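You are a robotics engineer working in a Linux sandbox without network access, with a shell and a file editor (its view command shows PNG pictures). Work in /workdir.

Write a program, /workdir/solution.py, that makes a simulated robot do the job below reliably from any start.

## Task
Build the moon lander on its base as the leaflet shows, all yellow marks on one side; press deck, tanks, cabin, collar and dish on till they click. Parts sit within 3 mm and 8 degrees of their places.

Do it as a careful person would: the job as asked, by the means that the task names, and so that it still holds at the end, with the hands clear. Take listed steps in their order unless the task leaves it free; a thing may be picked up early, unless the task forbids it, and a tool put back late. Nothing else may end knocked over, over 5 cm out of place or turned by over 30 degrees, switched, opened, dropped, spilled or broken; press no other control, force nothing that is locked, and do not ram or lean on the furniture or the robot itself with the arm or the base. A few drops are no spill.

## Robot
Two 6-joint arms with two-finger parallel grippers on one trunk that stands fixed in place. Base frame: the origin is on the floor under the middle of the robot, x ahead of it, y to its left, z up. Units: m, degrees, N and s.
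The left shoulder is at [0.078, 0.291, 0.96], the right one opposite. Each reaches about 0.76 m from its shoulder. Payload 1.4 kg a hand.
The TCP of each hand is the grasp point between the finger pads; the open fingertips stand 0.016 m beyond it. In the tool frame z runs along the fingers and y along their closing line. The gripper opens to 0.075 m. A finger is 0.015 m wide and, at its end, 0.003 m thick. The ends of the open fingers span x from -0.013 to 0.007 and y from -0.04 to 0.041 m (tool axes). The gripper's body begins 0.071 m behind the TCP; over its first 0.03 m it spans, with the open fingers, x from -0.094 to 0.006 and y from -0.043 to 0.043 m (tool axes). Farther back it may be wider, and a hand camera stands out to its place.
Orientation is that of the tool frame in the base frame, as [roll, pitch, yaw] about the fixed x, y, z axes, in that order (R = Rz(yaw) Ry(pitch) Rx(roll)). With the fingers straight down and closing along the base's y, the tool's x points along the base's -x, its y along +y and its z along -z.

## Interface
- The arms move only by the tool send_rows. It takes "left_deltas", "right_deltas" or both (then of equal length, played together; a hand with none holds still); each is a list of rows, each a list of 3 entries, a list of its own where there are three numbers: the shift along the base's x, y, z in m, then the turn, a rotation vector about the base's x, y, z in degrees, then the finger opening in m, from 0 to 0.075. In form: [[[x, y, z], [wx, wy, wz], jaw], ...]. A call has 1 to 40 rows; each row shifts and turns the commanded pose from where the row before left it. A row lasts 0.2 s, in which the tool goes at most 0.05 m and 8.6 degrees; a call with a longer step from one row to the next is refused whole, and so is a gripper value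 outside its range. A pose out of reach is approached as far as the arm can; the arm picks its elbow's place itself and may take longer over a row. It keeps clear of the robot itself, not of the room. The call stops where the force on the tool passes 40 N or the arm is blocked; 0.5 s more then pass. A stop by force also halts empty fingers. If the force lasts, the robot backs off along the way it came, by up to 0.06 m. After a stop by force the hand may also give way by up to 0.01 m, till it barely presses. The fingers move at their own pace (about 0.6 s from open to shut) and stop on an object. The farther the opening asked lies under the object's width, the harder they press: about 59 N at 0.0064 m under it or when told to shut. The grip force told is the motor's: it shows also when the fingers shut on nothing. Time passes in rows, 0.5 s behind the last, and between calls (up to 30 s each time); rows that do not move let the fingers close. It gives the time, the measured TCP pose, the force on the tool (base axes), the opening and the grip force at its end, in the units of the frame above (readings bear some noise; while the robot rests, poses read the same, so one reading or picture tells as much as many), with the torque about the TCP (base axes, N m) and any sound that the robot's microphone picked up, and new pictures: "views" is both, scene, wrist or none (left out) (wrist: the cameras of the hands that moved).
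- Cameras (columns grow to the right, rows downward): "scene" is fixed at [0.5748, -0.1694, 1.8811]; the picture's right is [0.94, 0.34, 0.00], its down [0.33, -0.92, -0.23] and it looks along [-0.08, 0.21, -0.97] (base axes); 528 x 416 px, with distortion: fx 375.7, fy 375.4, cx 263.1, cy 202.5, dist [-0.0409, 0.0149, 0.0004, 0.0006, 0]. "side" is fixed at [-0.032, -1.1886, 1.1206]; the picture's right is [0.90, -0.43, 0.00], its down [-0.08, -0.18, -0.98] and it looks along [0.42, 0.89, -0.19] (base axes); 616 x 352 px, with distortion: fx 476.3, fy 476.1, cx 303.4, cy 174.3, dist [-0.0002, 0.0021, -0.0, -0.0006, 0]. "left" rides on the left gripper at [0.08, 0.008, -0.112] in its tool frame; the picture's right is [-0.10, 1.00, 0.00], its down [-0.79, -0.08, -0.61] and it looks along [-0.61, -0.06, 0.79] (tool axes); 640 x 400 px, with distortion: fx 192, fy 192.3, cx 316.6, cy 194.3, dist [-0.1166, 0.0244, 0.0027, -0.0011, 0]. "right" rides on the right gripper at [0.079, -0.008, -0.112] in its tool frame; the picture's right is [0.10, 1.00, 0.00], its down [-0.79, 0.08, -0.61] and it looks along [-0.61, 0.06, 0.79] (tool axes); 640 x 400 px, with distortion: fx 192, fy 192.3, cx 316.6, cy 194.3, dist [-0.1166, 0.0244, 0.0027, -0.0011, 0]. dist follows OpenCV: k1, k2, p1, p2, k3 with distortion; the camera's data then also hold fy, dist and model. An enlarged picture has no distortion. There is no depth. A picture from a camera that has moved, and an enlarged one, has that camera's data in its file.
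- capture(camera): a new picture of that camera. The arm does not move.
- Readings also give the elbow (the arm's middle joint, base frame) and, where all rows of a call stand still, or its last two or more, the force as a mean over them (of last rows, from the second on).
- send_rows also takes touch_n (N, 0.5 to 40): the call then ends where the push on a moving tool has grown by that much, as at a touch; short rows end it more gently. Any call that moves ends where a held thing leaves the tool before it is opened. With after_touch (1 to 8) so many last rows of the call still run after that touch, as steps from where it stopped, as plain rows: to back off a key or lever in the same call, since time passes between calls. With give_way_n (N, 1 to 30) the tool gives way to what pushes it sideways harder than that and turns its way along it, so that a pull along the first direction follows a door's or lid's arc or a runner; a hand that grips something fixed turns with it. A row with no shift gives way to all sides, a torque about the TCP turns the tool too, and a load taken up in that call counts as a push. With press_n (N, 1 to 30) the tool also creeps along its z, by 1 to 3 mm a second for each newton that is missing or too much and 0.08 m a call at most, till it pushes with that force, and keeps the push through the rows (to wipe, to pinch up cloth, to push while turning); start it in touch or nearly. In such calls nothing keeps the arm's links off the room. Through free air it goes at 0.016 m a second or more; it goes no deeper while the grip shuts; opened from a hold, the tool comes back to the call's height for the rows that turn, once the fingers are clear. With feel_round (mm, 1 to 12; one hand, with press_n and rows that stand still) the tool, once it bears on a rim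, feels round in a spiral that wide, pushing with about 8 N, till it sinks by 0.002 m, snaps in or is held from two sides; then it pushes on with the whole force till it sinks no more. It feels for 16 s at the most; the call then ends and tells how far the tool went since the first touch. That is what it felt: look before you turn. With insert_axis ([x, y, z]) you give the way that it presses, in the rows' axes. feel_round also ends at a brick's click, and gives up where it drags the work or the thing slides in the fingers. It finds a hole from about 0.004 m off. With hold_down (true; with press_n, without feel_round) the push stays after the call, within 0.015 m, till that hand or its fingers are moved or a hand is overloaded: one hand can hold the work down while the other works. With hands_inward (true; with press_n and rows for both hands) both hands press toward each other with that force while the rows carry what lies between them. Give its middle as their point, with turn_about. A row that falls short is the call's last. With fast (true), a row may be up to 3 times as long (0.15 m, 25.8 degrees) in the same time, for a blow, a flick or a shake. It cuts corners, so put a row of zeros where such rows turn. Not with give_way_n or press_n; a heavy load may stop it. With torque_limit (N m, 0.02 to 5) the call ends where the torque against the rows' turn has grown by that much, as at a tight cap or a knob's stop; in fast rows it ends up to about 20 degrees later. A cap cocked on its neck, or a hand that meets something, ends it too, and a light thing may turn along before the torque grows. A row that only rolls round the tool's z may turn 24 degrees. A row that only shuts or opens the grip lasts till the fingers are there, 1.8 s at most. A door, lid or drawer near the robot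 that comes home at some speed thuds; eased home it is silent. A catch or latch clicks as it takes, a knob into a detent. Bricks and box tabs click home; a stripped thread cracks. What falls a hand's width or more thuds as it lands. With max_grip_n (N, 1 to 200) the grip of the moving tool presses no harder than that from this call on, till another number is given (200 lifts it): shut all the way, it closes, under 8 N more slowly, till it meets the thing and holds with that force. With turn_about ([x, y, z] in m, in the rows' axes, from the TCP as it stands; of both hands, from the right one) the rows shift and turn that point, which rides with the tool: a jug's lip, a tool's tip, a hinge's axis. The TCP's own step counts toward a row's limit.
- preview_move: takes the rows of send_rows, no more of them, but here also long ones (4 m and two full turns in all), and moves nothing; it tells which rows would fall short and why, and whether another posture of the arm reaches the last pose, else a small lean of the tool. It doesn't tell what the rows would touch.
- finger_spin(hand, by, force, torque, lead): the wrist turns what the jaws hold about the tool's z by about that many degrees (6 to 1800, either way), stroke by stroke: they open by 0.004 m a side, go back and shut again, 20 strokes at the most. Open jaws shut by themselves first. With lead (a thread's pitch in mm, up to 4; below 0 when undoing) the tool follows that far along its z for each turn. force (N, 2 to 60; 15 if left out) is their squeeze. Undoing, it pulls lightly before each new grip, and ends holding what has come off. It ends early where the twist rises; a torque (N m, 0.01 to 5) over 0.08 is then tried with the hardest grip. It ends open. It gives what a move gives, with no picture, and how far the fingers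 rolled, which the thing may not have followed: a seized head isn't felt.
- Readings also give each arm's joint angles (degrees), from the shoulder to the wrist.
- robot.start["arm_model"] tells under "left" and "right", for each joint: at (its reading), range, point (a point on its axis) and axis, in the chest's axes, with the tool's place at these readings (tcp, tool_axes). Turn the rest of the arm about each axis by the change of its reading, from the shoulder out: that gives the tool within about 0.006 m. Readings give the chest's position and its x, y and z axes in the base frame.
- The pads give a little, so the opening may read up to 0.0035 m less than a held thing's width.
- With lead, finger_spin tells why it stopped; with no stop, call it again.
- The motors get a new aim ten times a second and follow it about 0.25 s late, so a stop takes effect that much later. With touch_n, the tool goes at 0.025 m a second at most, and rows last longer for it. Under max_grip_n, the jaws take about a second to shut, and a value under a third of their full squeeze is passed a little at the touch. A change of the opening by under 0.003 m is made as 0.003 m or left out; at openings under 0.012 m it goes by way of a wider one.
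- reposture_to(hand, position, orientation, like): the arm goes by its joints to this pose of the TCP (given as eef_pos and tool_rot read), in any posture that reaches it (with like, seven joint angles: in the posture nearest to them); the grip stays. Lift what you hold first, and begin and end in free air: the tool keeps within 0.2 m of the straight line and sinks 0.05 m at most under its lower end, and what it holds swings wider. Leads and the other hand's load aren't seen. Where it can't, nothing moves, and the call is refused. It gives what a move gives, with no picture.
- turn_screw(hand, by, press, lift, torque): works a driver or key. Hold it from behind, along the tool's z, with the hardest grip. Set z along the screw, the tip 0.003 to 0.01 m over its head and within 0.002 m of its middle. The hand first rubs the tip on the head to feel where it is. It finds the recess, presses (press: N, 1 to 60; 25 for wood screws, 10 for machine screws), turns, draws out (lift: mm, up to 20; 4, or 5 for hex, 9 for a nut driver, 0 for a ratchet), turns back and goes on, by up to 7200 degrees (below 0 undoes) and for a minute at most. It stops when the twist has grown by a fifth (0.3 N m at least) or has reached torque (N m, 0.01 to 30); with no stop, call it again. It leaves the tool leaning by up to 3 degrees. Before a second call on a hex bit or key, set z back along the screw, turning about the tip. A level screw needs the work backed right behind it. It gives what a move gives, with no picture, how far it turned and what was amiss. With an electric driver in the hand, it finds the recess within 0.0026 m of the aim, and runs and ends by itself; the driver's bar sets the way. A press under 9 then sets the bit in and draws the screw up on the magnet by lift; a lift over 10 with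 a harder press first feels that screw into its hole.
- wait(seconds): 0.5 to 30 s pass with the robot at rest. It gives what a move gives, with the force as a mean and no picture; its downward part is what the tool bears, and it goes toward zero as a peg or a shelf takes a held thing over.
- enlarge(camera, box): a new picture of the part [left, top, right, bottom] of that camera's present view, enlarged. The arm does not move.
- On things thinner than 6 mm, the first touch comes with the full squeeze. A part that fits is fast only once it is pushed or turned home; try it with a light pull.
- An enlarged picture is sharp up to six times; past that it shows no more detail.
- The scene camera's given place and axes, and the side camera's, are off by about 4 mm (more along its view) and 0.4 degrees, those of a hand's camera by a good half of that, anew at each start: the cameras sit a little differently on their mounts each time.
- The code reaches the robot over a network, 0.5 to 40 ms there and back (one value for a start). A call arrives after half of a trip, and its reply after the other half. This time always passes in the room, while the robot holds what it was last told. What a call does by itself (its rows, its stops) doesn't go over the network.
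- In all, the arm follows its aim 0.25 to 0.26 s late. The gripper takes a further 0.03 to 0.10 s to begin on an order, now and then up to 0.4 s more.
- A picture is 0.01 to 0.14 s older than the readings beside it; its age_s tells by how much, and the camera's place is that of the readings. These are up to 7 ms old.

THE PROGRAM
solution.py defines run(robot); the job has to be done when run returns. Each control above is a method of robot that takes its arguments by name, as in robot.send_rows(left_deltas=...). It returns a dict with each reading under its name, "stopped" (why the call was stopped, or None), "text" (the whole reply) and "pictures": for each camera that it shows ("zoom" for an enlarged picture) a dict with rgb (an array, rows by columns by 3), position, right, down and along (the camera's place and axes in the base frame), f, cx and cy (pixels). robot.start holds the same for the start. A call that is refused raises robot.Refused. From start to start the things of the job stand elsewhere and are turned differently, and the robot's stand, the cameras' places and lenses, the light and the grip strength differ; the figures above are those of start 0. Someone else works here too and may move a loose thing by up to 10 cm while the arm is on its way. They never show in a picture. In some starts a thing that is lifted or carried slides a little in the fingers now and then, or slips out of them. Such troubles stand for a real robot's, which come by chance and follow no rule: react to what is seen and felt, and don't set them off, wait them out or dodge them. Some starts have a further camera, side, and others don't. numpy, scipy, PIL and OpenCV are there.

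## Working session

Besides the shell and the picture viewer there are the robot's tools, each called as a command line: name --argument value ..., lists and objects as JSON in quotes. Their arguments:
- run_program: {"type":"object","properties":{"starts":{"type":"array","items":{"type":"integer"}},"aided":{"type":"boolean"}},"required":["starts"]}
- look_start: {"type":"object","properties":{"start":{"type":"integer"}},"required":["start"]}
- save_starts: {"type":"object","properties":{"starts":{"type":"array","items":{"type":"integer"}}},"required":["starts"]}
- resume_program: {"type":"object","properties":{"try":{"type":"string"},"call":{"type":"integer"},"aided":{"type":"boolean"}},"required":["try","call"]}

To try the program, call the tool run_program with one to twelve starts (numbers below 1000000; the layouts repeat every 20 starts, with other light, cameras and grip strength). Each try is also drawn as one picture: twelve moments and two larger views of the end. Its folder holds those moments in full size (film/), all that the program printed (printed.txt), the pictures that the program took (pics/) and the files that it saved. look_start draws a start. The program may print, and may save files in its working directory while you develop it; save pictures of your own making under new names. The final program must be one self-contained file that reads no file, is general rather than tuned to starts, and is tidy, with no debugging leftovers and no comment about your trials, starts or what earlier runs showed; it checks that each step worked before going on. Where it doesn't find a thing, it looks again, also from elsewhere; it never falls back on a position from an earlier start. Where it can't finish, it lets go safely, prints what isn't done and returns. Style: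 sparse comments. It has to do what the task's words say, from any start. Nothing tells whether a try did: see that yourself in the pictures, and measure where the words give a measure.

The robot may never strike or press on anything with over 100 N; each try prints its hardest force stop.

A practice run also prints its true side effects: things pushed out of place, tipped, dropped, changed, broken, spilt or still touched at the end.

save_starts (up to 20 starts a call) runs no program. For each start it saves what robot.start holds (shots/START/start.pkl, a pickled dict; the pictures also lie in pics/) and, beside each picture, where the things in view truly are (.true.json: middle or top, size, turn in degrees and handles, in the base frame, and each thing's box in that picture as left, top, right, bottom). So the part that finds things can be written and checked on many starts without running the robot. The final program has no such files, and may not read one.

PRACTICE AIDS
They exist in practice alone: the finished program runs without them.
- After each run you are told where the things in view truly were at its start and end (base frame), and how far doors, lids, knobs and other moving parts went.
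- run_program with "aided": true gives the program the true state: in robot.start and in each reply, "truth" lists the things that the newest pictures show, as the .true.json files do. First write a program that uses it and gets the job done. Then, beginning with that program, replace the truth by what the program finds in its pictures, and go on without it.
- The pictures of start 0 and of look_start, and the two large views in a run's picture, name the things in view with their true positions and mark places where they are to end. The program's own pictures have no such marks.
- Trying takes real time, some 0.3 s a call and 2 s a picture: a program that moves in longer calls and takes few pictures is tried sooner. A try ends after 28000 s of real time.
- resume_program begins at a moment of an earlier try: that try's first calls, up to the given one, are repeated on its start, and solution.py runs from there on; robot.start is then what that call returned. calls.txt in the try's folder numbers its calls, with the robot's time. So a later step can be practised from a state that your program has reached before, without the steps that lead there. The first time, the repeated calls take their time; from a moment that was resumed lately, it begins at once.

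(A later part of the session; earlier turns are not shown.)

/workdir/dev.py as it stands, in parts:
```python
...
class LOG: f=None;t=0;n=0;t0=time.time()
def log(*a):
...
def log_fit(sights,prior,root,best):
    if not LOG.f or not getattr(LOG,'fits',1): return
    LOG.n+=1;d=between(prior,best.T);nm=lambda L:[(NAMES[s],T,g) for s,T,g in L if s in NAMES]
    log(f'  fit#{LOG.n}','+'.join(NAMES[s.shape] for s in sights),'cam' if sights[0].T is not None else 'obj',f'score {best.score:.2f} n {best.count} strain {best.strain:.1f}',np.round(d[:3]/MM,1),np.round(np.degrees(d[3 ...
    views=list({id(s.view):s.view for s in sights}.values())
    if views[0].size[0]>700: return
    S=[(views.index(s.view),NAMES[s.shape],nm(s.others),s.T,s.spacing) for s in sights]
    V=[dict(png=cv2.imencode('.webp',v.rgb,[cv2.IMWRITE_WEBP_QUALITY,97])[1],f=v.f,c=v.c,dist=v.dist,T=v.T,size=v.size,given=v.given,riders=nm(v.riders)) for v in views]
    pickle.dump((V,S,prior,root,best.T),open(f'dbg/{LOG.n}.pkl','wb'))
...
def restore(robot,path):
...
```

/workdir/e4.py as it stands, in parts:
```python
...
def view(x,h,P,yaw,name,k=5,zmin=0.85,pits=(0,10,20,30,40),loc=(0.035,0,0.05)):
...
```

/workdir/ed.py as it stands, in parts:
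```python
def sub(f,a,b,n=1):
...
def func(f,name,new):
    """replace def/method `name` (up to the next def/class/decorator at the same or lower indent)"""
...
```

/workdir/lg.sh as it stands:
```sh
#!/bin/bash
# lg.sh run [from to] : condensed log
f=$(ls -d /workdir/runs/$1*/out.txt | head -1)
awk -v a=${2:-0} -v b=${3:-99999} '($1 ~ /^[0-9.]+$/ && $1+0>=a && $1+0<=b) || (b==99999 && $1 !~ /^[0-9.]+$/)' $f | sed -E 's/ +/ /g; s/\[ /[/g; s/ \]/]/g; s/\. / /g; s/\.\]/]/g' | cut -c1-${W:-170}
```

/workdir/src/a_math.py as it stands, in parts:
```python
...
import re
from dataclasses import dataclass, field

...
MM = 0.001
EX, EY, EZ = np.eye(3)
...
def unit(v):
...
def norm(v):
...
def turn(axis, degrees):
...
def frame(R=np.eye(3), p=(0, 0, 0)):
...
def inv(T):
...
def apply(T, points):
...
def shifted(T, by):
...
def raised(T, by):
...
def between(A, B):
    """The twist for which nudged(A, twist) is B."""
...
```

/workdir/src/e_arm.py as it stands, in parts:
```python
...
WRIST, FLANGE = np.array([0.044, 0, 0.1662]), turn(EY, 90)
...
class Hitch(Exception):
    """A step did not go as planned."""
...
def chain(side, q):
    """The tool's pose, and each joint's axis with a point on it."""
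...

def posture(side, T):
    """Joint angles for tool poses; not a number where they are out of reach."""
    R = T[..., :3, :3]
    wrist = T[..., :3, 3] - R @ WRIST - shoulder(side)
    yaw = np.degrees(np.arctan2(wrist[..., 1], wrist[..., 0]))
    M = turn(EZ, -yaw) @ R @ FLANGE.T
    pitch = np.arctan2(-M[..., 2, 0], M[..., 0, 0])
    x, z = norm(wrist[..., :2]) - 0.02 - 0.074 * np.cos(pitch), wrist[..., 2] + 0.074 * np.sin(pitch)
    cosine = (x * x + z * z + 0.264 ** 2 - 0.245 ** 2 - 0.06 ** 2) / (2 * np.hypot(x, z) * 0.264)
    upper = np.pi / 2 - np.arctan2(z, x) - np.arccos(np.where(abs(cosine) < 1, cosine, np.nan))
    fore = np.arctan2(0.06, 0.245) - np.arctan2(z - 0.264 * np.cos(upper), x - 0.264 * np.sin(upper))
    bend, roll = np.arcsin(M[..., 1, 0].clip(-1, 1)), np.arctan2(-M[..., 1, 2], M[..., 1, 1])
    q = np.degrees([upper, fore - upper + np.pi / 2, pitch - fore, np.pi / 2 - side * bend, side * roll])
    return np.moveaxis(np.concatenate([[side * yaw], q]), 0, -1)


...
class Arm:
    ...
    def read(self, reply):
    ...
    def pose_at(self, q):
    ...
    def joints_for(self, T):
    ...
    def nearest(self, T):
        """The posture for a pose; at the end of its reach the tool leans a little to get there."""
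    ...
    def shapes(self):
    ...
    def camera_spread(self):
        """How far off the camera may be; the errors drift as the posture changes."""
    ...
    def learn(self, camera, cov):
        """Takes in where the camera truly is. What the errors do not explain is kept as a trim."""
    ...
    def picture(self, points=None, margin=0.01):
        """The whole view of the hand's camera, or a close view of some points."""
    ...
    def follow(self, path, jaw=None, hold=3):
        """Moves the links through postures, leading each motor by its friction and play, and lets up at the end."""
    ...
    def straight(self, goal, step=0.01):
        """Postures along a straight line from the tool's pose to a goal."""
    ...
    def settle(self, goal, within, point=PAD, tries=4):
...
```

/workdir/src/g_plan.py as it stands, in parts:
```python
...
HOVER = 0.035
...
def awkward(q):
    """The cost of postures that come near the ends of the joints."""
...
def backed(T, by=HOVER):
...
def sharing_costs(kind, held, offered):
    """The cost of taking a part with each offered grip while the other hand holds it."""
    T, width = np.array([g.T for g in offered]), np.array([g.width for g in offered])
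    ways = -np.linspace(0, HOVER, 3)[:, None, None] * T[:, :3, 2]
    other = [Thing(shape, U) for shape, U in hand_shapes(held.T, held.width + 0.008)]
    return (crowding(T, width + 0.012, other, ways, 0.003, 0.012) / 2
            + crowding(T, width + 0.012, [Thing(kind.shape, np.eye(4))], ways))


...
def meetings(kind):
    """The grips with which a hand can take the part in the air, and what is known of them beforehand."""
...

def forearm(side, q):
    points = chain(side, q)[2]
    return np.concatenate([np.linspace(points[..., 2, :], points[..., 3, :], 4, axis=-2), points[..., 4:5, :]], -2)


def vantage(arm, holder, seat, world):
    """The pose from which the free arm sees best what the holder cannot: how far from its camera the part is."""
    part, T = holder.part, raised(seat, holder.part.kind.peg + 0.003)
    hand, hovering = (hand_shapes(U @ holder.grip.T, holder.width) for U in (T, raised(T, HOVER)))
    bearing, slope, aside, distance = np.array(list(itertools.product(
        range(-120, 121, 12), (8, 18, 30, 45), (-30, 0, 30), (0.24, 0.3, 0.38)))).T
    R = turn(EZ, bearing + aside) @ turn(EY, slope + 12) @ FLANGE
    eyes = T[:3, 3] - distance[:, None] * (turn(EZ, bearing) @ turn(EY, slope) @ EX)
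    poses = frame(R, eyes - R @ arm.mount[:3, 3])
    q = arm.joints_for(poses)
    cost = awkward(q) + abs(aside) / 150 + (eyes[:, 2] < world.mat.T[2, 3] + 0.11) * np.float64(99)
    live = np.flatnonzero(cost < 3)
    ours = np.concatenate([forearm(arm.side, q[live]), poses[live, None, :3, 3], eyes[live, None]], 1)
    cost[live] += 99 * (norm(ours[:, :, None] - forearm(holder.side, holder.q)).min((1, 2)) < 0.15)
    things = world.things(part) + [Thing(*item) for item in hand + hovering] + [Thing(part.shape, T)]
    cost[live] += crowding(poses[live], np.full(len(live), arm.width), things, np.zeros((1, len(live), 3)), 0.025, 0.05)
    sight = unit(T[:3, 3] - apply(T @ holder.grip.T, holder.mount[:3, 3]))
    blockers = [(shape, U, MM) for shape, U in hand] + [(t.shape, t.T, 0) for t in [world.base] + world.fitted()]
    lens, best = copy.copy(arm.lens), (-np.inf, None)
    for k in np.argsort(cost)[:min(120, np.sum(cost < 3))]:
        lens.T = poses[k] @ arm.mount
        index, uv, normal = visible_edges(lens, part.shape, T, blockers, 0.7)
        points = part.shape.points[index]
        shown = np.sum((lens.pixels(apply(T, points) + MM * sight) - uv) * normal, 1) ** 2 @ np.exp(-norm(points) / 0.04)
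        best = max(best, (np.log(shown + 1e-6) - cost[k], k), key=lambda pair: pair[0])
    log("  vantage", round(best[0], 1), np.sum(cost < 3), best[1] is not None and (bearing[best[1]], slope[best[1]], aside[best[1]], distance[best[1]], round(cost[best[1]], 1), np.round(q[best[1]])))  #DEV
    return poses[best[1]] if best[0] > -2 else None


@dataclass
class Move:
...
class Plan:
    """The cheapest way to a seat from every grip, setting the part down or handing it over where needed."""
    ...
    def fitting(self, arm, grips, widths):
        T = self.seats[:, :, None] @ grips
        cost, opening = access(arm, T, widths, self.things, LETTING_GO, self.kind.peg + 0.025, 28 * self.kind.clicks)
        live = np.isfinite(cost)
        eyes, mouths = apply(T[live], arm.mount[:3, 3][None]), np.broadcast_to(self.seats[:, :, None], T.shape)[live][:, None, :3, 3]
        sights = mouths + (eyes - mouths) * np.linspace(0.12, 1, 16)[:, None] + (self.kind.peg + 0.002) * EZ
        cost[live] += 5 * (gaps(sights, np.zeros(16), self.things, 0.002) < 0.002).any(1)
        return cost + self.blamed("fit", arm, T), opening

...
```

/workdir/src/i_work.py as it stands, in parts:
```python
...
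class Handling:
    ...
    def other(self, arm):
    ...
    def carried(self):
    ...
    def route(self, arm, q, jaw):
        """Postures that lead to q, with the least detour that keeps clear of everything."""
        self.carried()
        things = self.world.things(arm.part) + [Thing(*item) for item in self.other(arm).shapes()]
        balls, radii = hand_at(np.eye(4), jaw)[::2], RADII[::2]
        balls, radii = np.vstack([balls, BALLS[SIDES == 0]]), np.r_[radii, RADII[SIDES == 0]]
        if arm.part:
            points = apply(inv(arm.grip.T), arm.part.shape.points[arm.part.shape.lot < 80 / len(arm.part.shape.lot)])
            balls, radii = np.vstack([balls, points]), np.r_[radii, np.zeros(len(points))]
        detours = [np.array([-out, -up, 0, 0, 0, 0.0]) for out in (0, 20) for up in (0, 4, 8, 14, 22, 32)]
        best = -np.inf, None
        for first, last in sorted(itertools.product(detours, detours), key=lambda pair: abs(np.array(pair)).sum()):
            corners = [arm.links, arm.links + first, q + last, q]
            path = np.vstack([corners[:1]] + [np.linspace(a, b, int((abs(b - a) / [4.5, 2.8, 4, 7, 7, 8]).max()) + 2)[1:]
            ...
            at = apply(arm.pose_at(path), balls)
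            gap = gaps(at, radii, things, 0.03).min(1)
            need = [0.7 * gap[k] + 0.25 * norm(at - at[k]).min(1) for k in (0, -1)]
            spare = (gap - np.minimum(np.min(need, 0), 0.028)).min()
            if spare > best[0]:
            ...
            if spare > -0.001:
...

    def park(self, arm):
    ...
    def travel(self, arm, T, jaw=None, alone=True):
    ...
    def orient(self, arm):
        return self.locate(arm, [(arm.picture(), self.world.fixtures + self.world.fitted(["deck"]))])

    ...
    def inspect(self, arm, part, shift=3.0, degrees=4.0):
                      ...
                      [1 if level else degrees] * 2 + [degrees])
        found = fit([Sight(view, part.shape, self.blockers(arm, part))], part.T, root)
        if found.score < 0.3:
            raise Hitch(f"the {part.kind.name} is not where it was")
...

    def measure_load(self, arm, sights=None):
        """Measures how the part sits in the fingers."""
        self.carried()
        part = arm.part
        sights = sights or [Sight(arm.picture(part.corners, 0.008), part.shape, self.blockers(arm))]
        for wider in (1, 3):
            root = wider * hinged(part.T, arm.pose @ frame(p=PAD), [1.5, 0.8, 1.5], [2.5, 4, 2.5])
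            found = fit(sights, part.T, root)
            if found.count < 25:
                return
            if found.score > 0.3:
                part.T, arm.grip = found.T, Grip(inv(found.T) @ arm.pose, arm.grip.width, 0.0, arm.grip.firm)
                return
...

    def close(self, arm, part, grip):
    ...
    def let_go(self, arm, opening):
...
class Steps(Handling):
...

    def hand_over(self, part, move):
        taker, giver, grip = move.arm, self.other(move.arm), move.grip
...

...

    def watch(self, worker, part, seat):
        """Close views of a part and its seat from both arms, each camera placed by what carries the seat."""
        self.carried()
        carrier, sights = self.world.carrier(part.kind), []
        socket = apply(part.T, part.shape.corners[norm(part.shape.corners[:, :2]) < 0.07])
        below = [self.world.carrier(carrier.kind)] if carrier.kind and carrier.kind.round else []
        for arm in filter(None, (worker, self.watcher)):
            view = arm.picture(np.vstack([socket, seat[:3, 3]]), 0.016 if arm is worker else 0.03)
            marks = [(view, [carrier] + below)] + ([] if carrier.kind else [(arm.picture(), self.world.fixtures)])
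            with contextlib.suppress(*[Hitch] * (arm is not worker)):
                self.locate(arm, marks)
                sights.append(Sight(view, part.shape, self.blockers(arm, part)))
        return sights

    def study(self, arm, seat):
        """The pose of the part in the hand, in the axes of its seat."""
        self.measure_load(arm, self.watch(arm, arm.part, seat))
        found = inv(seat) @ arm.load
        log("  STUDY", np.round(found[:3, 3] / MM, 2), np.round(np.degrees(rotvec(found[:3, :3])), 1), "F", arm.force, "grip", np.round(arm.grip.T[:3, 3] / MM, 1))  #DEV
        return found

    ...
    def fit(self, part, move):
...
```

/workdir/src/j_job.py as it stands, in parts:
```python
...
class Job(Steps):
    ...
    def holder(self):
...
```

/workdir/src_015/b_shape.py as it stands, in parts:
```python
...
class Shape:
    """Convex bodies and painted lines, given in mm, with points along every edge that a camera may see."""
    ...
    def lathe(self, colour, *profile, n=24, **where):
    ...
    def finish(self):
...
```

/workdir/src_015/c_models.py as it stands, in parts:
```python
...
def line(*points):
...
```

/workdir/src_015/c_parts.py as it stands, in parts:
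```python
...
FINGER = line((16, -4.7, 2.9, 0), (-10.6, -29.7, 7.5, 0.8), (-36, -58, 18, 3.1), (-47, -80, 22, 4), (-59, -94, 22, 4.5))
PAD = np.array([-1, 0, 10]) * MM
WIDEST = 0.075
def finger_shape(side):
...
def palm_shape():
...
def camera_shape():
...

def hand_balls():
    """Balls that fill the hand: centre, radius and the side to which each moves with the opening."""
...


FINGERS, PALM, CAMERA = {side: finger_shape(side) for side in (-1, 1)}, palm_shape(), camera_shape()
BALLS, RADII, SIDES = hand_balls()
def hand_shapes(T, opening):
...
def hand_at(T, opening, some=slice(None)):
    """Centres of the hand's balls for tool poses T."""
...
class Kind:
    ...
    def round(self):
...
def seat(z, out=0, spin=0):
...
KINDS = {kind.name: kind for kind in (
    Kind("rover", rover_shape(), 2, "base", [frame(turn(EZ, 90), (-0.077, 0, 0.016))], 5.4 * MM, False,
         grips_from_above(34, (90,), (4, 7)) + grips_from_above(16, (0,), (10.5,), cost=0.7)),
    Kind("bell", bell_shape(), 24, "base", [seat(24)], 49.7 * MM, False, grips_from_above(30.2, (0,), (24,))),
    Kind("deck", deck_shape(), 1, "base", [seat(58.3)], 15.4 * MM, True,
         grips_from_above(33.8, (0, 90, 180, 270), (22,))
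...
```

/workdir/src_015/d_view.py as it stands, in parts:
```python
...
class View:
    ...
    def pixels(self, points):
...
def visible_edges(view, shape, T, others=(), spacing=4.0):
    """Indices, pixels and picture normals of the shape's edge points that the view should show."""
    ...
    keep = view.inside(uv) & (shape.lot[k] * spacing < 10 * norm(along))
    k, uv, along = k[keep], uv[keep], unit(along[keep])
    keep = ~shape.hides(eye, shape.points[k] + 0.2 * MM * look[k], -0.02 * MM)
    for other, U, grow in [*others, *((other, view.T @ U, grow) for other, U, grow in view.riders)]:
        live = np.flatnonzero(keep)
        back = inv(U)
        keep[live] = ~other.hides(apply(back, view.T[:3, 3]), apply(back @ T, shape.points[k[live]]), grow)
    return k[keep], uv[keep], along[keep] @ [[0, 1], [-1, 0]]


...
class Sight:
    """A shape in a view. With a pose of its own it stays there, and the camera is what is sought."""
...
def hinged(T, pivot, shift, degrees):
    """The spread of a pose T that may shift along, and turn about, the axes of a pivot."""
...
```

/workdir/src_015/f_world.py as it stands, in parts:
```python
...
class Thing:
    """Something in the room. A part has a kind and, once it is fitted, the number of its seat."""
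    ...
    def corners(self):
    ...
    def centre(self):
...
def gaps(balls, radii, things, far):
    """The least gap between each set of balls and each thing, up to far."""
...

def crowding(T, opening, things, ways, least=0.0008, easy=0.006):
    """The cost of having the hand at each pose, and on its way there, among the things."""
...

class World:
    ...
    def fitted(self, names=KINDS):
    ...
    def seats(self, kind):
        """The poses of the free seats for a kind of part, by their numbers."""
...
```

```bash
cd /workdir
python - <<'E'
from ed import *
sub('dev.py',"    if not LOG.f or not getattr(LOG,'fits',1): return","    if not LOG.f or sys._getframe(2).f_code.co_name=='judged': return")
E
sed -i 's/| cut -c1/| grep -v " obj score.*SURV" | head -${N:-45} | cut -c1/' lg.sh
for s in 21 22 25 27 29 32 39; do echo -n "$s orient: "; grep -h "mat+base" runs/016_start$s/out.txt | awk '{print $6}' | sort -n | awk '{a[NR]=$1} END{printf "%s %s %s med %s | ",a[1],a[2],a[3],a[int(NR/2)]}'; grep -hE " (deck|cabin|collar\+cabin|base) cam" runs/016_start$s/out.txt | awk '{print $6}' | sort -n | awk '{a[NR]=$1} END{print a[1],a[2],a[3],a[5],"med",a[int(NR/2)]}'; done; python sf.py 016_start39 2 1 757 757r
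```

```text
21 orient: 0.26 0.27 0.29 med 0.44 | 0.44 0.46 0.47 0.49 med 0.69
22 orient: 0.34 0.34 0.38 med 0.50 | 0.00 0.00 0.00 0.00 med 0.73
25 orient: 0.36 0.38 0.38 med 0.41 | 0.61 0.62 0.62 0.63 med 0.69
27 orient: 0.29 0.30 0.31 med 0.42 | 0.68 0.69 0.70 0.70 med 0.74
29 orient: 0.26 0.27 0.31 med 0.45 | 0.54 0.54 0.57 0.58 med 0.71
32 orient: 0.17 0.17 0.18 med 0.45 | 0.57 0.57 0.58 0.59 med 0.67
39 orient: 0.21 0.21 0.27 med 0.42 | 0.48 0.53 0.53 0.55 med 0.68
```

View /workdir/v/a.png

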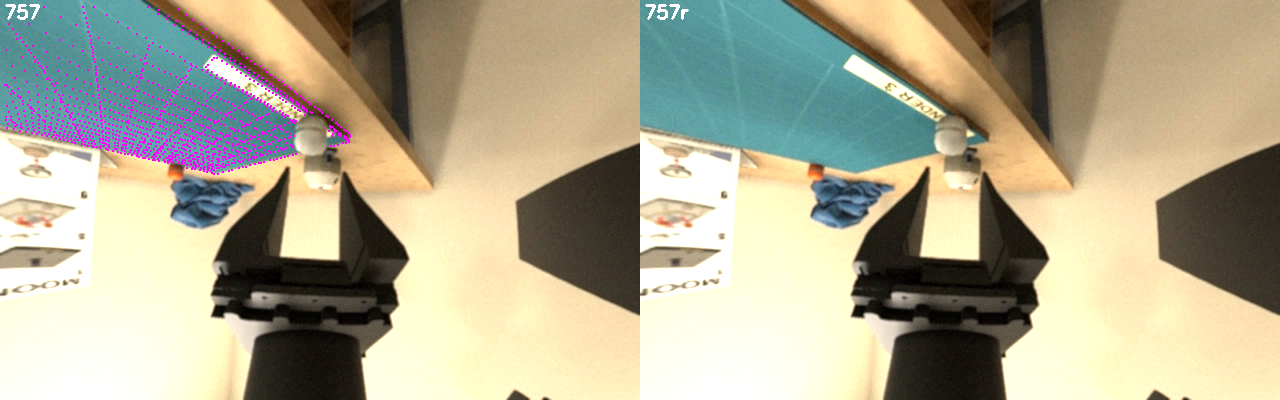

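```bash
cd /workdir; python - <<'E'
from ed import *
V,M,A,F,P,W='src/d_view.py','src/c_models.py','src/e_arm.py','src/f_world.py','src/g_plan.py','src/i_work.py'
sub(V,'''    k, uv, along = k[keep], uv[keep], unit(along[keep])
''','''    k, uv, along = k[keep], uv[keep], unit(along[keep])
    normal = along @ [[0, 1], [-1, 0]]
    beside = view.pixels(apply(T, shape.points[k] + MM * np.cross(shape.face_a[k], unit(shape.spans[k])))) - uv
    keep = (shape.kind[k] != Shape.RIDGE) | (abs(np.sum(beside * normal, 1)) > 0.5)
    k, uv, normal = k[keep], uv[keep], normal[keep]
''')
sub(V,'return k[keep], uv[keep], along[keep] @ [[0, 1], [-1, 0]]','return k[keep], uv[keep], normal[keep]')
open(V,'a').write('''

def seek(sights, prior, root):
    """A fit that looks farther afield where the first one is not convincing."""
    found = fit(sights, prior, root)
    if found.score < 0.5:
        found = max(found, fit(sights, prior, 2.5 * root), key=lambda f: f.score - 0.03 * (f is not found))
    return found
''')
sub('src/c_parts.py' if 'def hand_balls' in open('src/c_parts.py').read() else M,'def hand_balls():','''def link_shape():
    s = Shape(100.0)
    s.lathe("white", (30, -62), (65, -27), (65, 27), (30, 62), n=10)
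    return s.finish()


def hand_balls():''')
C='src/c_parts.py' if 'def hand_balls' in open('src/c_parts.py').read() else M
sub(C,'FINGERS, PALM, CAMERA = {side: finger_shape(side) for side in (-1, 1)}, palm_shape(), camera_shape()','FINGERS = {side: finger_shape(side) for side in (-1, 1)}\nPALM, CAMERA, LINK = palm_shape(), camera_shape(), link_shape()')
sub(A,'def posture(side, T):','''def forearm(side, q):
    points = chain(side, q)[2]
    return np.linspace(points[..., 2, :], points[..., 3, :], 5, axis=-2)


def posture(side, T):''')
sub(F,'def crowding(','''def arm_things(arm, q):
    """The room that an arm's hand and forearm take up in a posture."""
    hand = [Thing(*item) for item in hand_shapes(arm.pose_at(q), arm.width)]
    return hand + [Thing(LINK, frame(p=point)) for point in forearm(arm.side, q)]


def hidden(eyes, targets, things):
    """Whether something lies between each eye and its target."""
    points = targets[..., None, :] + (eyes - targets)[..., None, :] * np.linspace(0.12, 1, 16)[:, None]
    return (gaps(points, np.zeros(16), things, 0.002) < 0.002).any(-1)


def crowding(''')
s=open(P).read();a=s.index('def forearm(side, q):');b=s.index('def vantage');open(P,'w').write(s[:a]+s[b:])
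func(P,'vantage','''
def vantage(arm, holder, seat, world):
    """The pose from which the free arm sees best what the holder cannot: how far from its camera the part is."""
    part, T = holder.part, raised(seat, holder.part.kind.peg + 0.003)
    bearing, slope, aside, distance = np.array(list(itertools.product(
        range(-120, 121, 12), (8, 18, 30, 45), (-30, 0, 30), (0.27, 0.33, 0.4)))).T
    R = turn(EZ, bearing + aside) @ turn(EY, slope + 12) @ FLANGE
    eyes = T[:3, 3] - distance[:, None] * (turn(EZ, bearing) @ turn(EY, slope) @ EX)
    poses = frame(R, eyes - R @ arm.mount[:3, 3])
    q = arm.joints_for(poses)
    cost = np.where(eyes[:, 2] > world.mat.T[2, 3] + 0.11, awkward(q) + abs(aside) / 150 - 4 * distance, np.inf)
    live = np.flatnonzero(cost < 2)
    things = world.things(part) + arm_things(holder, holder.nearest(seat @ holder.grip.T))
    things += arm_things(holder, holder.nearest(raised(T, HOVER) @ holder.grip.T))
    still = np.zeros((1, len(live), 3))
    cost[live] += crowding(poses[live], np.full(len(live), arm.width), things, still, 0.04, 0.07)
    cost[live[gaps(forearm(arm.side, q[live]), np.zeros(5), things, 0.08).min(1) < 0.08]] = np.inf
    sight = unit(T[:3, 3] - apply(T @ holder.grip.T, holder.mount[:3, 3]))
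    blockers = [(shape, U, MM) for shape, U in hand_shapes(T @ holder.grip.T, holder.width)]
    blockers += [(thing.shape, thing.T, 0) for thing in [world.base] + world.fitted()]
    lens, best = copy.copy(arm.lens), (-1, None)
    for k in np.argsort(cost)[:min(150, np.sum(cost < 2))]:
        lens.T = poses[k] @ arm.mount
        index, uv, normal = visible_edges(lens, part.shape, T, blockers, 0.7)
        points = part.shape.points[index]
        shown = np.sum((lens.pixels(apply(T, points) + MM * sight) - uv) * normal, 1) ** 2 @ np.exp(-norm(points) / 0.04)
        best = max(best, (np.log(shown + 1e-6) - cost[k], poses[k]), key=lambda pair: pair[0])
    log("  vantage", round(best[0], 1), np.sum(cost < 2), best[1] is not None and np.round(arm.joints_for(best[1])))  #DEV
    return best[1]
''')
sub(P,'''    return (crowding(T, width + 0.012, other, ways, 0.003, 0.012) / 2
            + crowding(T, width + 0.012, [Thing(kind.shape, np.eye(4))], ways))''','''    cost = crowding(T, width + 0.012, other, ways, 0.003, 0.012) / 2
    live = np.flatnonzero(np.isfinite(cost))
    cost[live] += crowding(T[live], width[live] + 0.012, [Thing(kind.shape, np.eye(4))], ways[:, live])
    eyes = apply(T[live], EYE[None])[:, 0] + ways[::2, live]
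    for target, extra in ((T[live, :3, 3], 3.0), (kind.shape.centre[None], 1.0)):
        cost[live] += extra * hidden(eyes, target, other).sum(0)
    return cost''')
sub(C,'PAD = np.array([-1, 0, 10]) * MM','PAD, EYE = line((-1, 0, 10), (80, 0, -112)) * MM')
sub(P,'''        eyes, mouths = apply(T[live], arm.mount[:3, 3][None]), np.broadcast_to(self.seats[:, :, None], T.shape)[live][:, None, :3, 3]
        sights = mouths + (eyes - mouths) * np.linspace(0.12, 1, 16)[:, None] + (self.kind.peg + 0.002) * EZ
        cost[live] += 5 * (gaps(sights, np.zeros(16), self.things, 0.002) < 0.002).any(1)
''','''        eyes, mouths = apply(T[live], EYE[None])[:, 0], np.broadcast_to(self.seats[:, :, None], T.shape)[live][:, :3, 3]
        cost[live] += 2 * hidden(eyes + self.kind.peg * EZ, mouths + (self.kind.peg + 0.002) * EZ, self.things)
''')
sub(W,'things = self.world.things(arm.part) + [Thing(*item) for item in self.other(arm).shapes()]','things = self.world.things(arm.part) + arm_things(self.other(arm), self.other(arm).links)')
sub(W,'''            gap = gaps(at, radii, things, 0.03).min(1)
''','''            gap = np.minimum(gaps(at, radii, things, 0.03), gaps(forearm(arm.side, path), np.full(5, 0.045), things, 0.03)).min(1)
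''')
func(W,'locate','''
    def locate(self, arm, marks):
        """Finds where the arm's camera is; marks pairs its views with things whose places are known."""
        self.carried()
        prior, sights = arm.pose @ arm.mount, []
        for view, things in marks:
            view = copy.copy(view)
            if arm.part:
                view.riders = view.riders + [(arm.part.shape, inv(prior) @ arm.load, 0.001)]
            sights += [Sight(view, t.shape, self.blockers(arm, t), t.T) for t in things]
        found = seek(sights, prior, arm.camera_spread())
        if found.score < 0.25:
            raise Hitch(f"the {arm.name} camera does not show what it should")
        arm.learn(found.T, 4 * found.cov)
        for view, _ in marks:
            view.T = found.T
''')
sub(W,'        return self.locate(arm, [(arm.picture()','        self.locate(arm, [(arm.picture()')
func(W,'measure_load','''
    def measure_load(self, arm, sights=None):
        """Measures how the part sits in the fingers."""
        self.carried()
        part = arm.part
        sights = sights or [Sight(arm.picture(part.corners, 0.008), part.shape, self.blockers(arm))]
        found = seek(sights, part.T, hinged(part.T, arm.pose @ frame(p=PAD), [1.5, 0.8, 1.5], [2.5, 4, 2.5]))
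        if found.count >= 25:
            if found.score < 0.3:
                raise Hitch(f"the {part.kind.name} is not seen in the hand")
            part.T, arm.grip = found.T, replace(arm.grip, T=inv(found.T) @ arm.pose)
''')
sub('src/a_math.py','dataclass, field','dataclass, field, replace')
sub(W,'''        found = fit([Sight(view, part.shape, self.blockers(arm, part))], part.T, root)
        if found.score < 0.3:''','''        found = seek([Sight(view, part.shape, self.blockers(arm, part))], part.T, root)
        if found.score < 0.33:''')
func(W,'hand_over','''
    def meet(self, taker, giver, error):
        """The taker measures the offered part: a turn is put down to the giver's grip, a shift to its own arm."""
        part, pivot = giver.part, giver.pose @ frame(p=PAD)
        sight = Sight(taker.picture(part.corners, 0.004 * error + 0.004), part.shape, self.blockers(taker, part))
        found = seek([sight], part.T, hinged(part.T, pivot, error, error))
        if found.score < 0.33:
            raise Hitch(f"the {taker.name} camera does not show the {part.kind.name}")
        moved = apply(found.T @ inv(part.T), pivot[:3, 3]) - pivot[:3, 3]
        taker.trim, part.T = shifted(taker.trim, -moved), shifted(found.T, -moved)
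        giver.grip = replace(giver.grip, T=inv(part.T) @ giver.pose)

    def hand_over(self, part, move):
        taker, giver, grip = move.arm, self.other(move.arm), move.grip
        self.travel(giver, move.T @ giver.grip.T)
        self.measure_load(giver)
        self.travel(taker, backed(part.T @ grip.T), move.opening, alone=False)
        for back, error in ((0.014, 5.0), (0.0, 1.5), (0.0, 1.0)):
            self.meet(taker, giver, error)
            goal = backed(part.T @ grip.T, back)
            if norm(between(taker.pose, goal)[:3]) > 0.005:
                taker.follow(taker.straight(goal, 0.006))
            taker.settle(goal, 0.0012 + back / 5)
        self.close(taker, part, grip)
        giver.part = None
        self.let_go(giver, giver.grip.width + 0.008)
        giver.follow(giver.straight(backed(giver.pose)), hold=0)
        self.park(giver)
        self.measure_load(taker)
''')
func(W,'watch','''
    def watch(self, worker, part, seat):
        """Close views of a part and its seat from both arms, each camera placed by what carries the seat."""
        self.carried()
        carrier, sights = self.world.carrier(part.kind), []
        socket = apply(part.T, part.shape.corners[norm(part.shape.corners[:, :2]) < 0.07])
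        near = [carrier] + ([self.world.carrier(carrier.kind)] if carrier.kind and carrier.kind.round else [])
        built = [self.world.base] + [thing for thing in self.world.fitted() if thing is not part]
        for arm in filter(None, (worker, self.watcher)):
            view = arm.picture(np.vstack([socket, seat[:3, 3]]), 0.016 if arm is worker else 0.03)
            wide = [] if carrier.kind else [(arm.picture(), self.world.fixtures)]
            for marks in (near, built):
                with contextlib.suppress(Hitch):
                    self.locate(arm, [(view, marks)] + wide)
                    sights.append(Sight(view, part.shape, self.blockers(arm, part)))
                    break
        if not sights:
            raise Hitch(f"no camera shows the seat of the {part.kind.name}")
        return sights
''')
sub('dev.py',"sys._getframe(2).f_code.co_name=='judged'","'judged' in (sys._getframe(2).f_code.co_name,)")
E
cat > t2.py <<'E'
from dev import *
job=restore(None,'runs/016_start22/dbg/state459.pkl');a=job.holder;P=Plan(job.world,job.arms,a.part,[]);g=a.grip
print(g.T.round(4));T=(P.seats@g.T)[:,0]
for t in T:
    q=a.joints_for(t);print(q.round(),awkward(q),a.joints_for(raised(t,.035)).round(),(gaps(hand_at(t,g.width+.0034),RADII,P.things,.01)/MM).round(1).min())
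import time;t=time.process_time();meetings(KINDS['leg']);print(time.process_time()-t)
E
python t2.py; python w1.py "[32,22]" | sed -E 's/ +/ /g; s/0.0 vantage//; s/array//; s/\.0?,/,/g' | awk '{printf "%s %s %s/%s; ",$1,$2,$3,$4}'
```

```text
[[-0.7157  0.0124  0.6983 -0.0052]
 [ 0.0003  0.9998 -0.0175  0.0003]
 [-0.6984 -0.0123 -0.7156  0.0183]
 [ 0.      0.      0.      1.    ]]
[nan nan nan nan nan nan] inf [nan nan nan nan nan nan] 2.6
5.964931719Traceback (most recent call last):
  File "/workdir/w1.py", line 18, in <module>
    for s in eval(sys.argv[1]): t=time.process_time();sim(s);print(time.process_time()-t)
                                                      ~~~^^^
  File "/workdir/w1.py", line 6, in sim
    w=found_world(s);r=R_();r.start=pickle.load(open(f'shots/{s%20}/start.pkl','rb'));arms=[Arm(r,h) for h in HANDS];print(s,w.base.T[:2,3].round(2))
  File "/workdir/p3.py", line 4, in found_world
    w=true_world(s);M=survey(s)['mat'];w2=World(Thing(MAT,M),Thing(BASE,M@frame(p=[.03,0,0])),Thing(RACK,M@frame(p=[.115,-.27,0])))
                      ~~~~~~^^^
  File "/workdir/sv.py", line 3, in survey
    f=glob.glob(f'/workdir/runs/*_start{s}/survey.pkl')[-1]
      ~~~~~~~~~~~~~~~~~~~~~~~~~~~~~~~~~~~~~~~~~~~~~~~~~^^^^
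IndexError: list index out of range
```

```bash
cd /workdir && ls && wc -l src/*.py
```

```text
__pycache__
al.py
al.sh
am.py
an5.py
an6.py
ba.py
ba0.pkl
ba1.pkl
c1.py
c2.py
c3.py
cams0.pkl
cols.pkl
cs.py
cs2.py
d1.py
d2.py
dall.sh
dev.py
ds.py
e1.py
e2.py
e3.py
e4.py
e5.py
e6.py
ed.py
fcal.py
fcal2.py
k0.py
k1.py
k2.py
lf.py
lg.sh
lib0.py
lib1.py
m1.py
mats.pkl
mem.py
mm.py
models_dev.py
mv.py
o1.txt
o2.txt
p1.py
p2.py
p3.py
pics
runs
sf.py
shots
solution.py
src
src_015
start0
sv.py
sv2.py
t1.py
t2.py
tr.py
v
vw.py
w1.py
wl.py
    92 src/a_math.py
   134 src/b_shape.py
   144 src/c_models.py
   186 src/c_parts.py
   290 src/d_view.py
   298 src/e_arm.py
   114 src/f_world.py
   234 src/g_plan.py
    52 src/h_find.py
   280 src/h_scan.py
   345 src/i_work.py
   125 src/j_job.py
  2294 total
```

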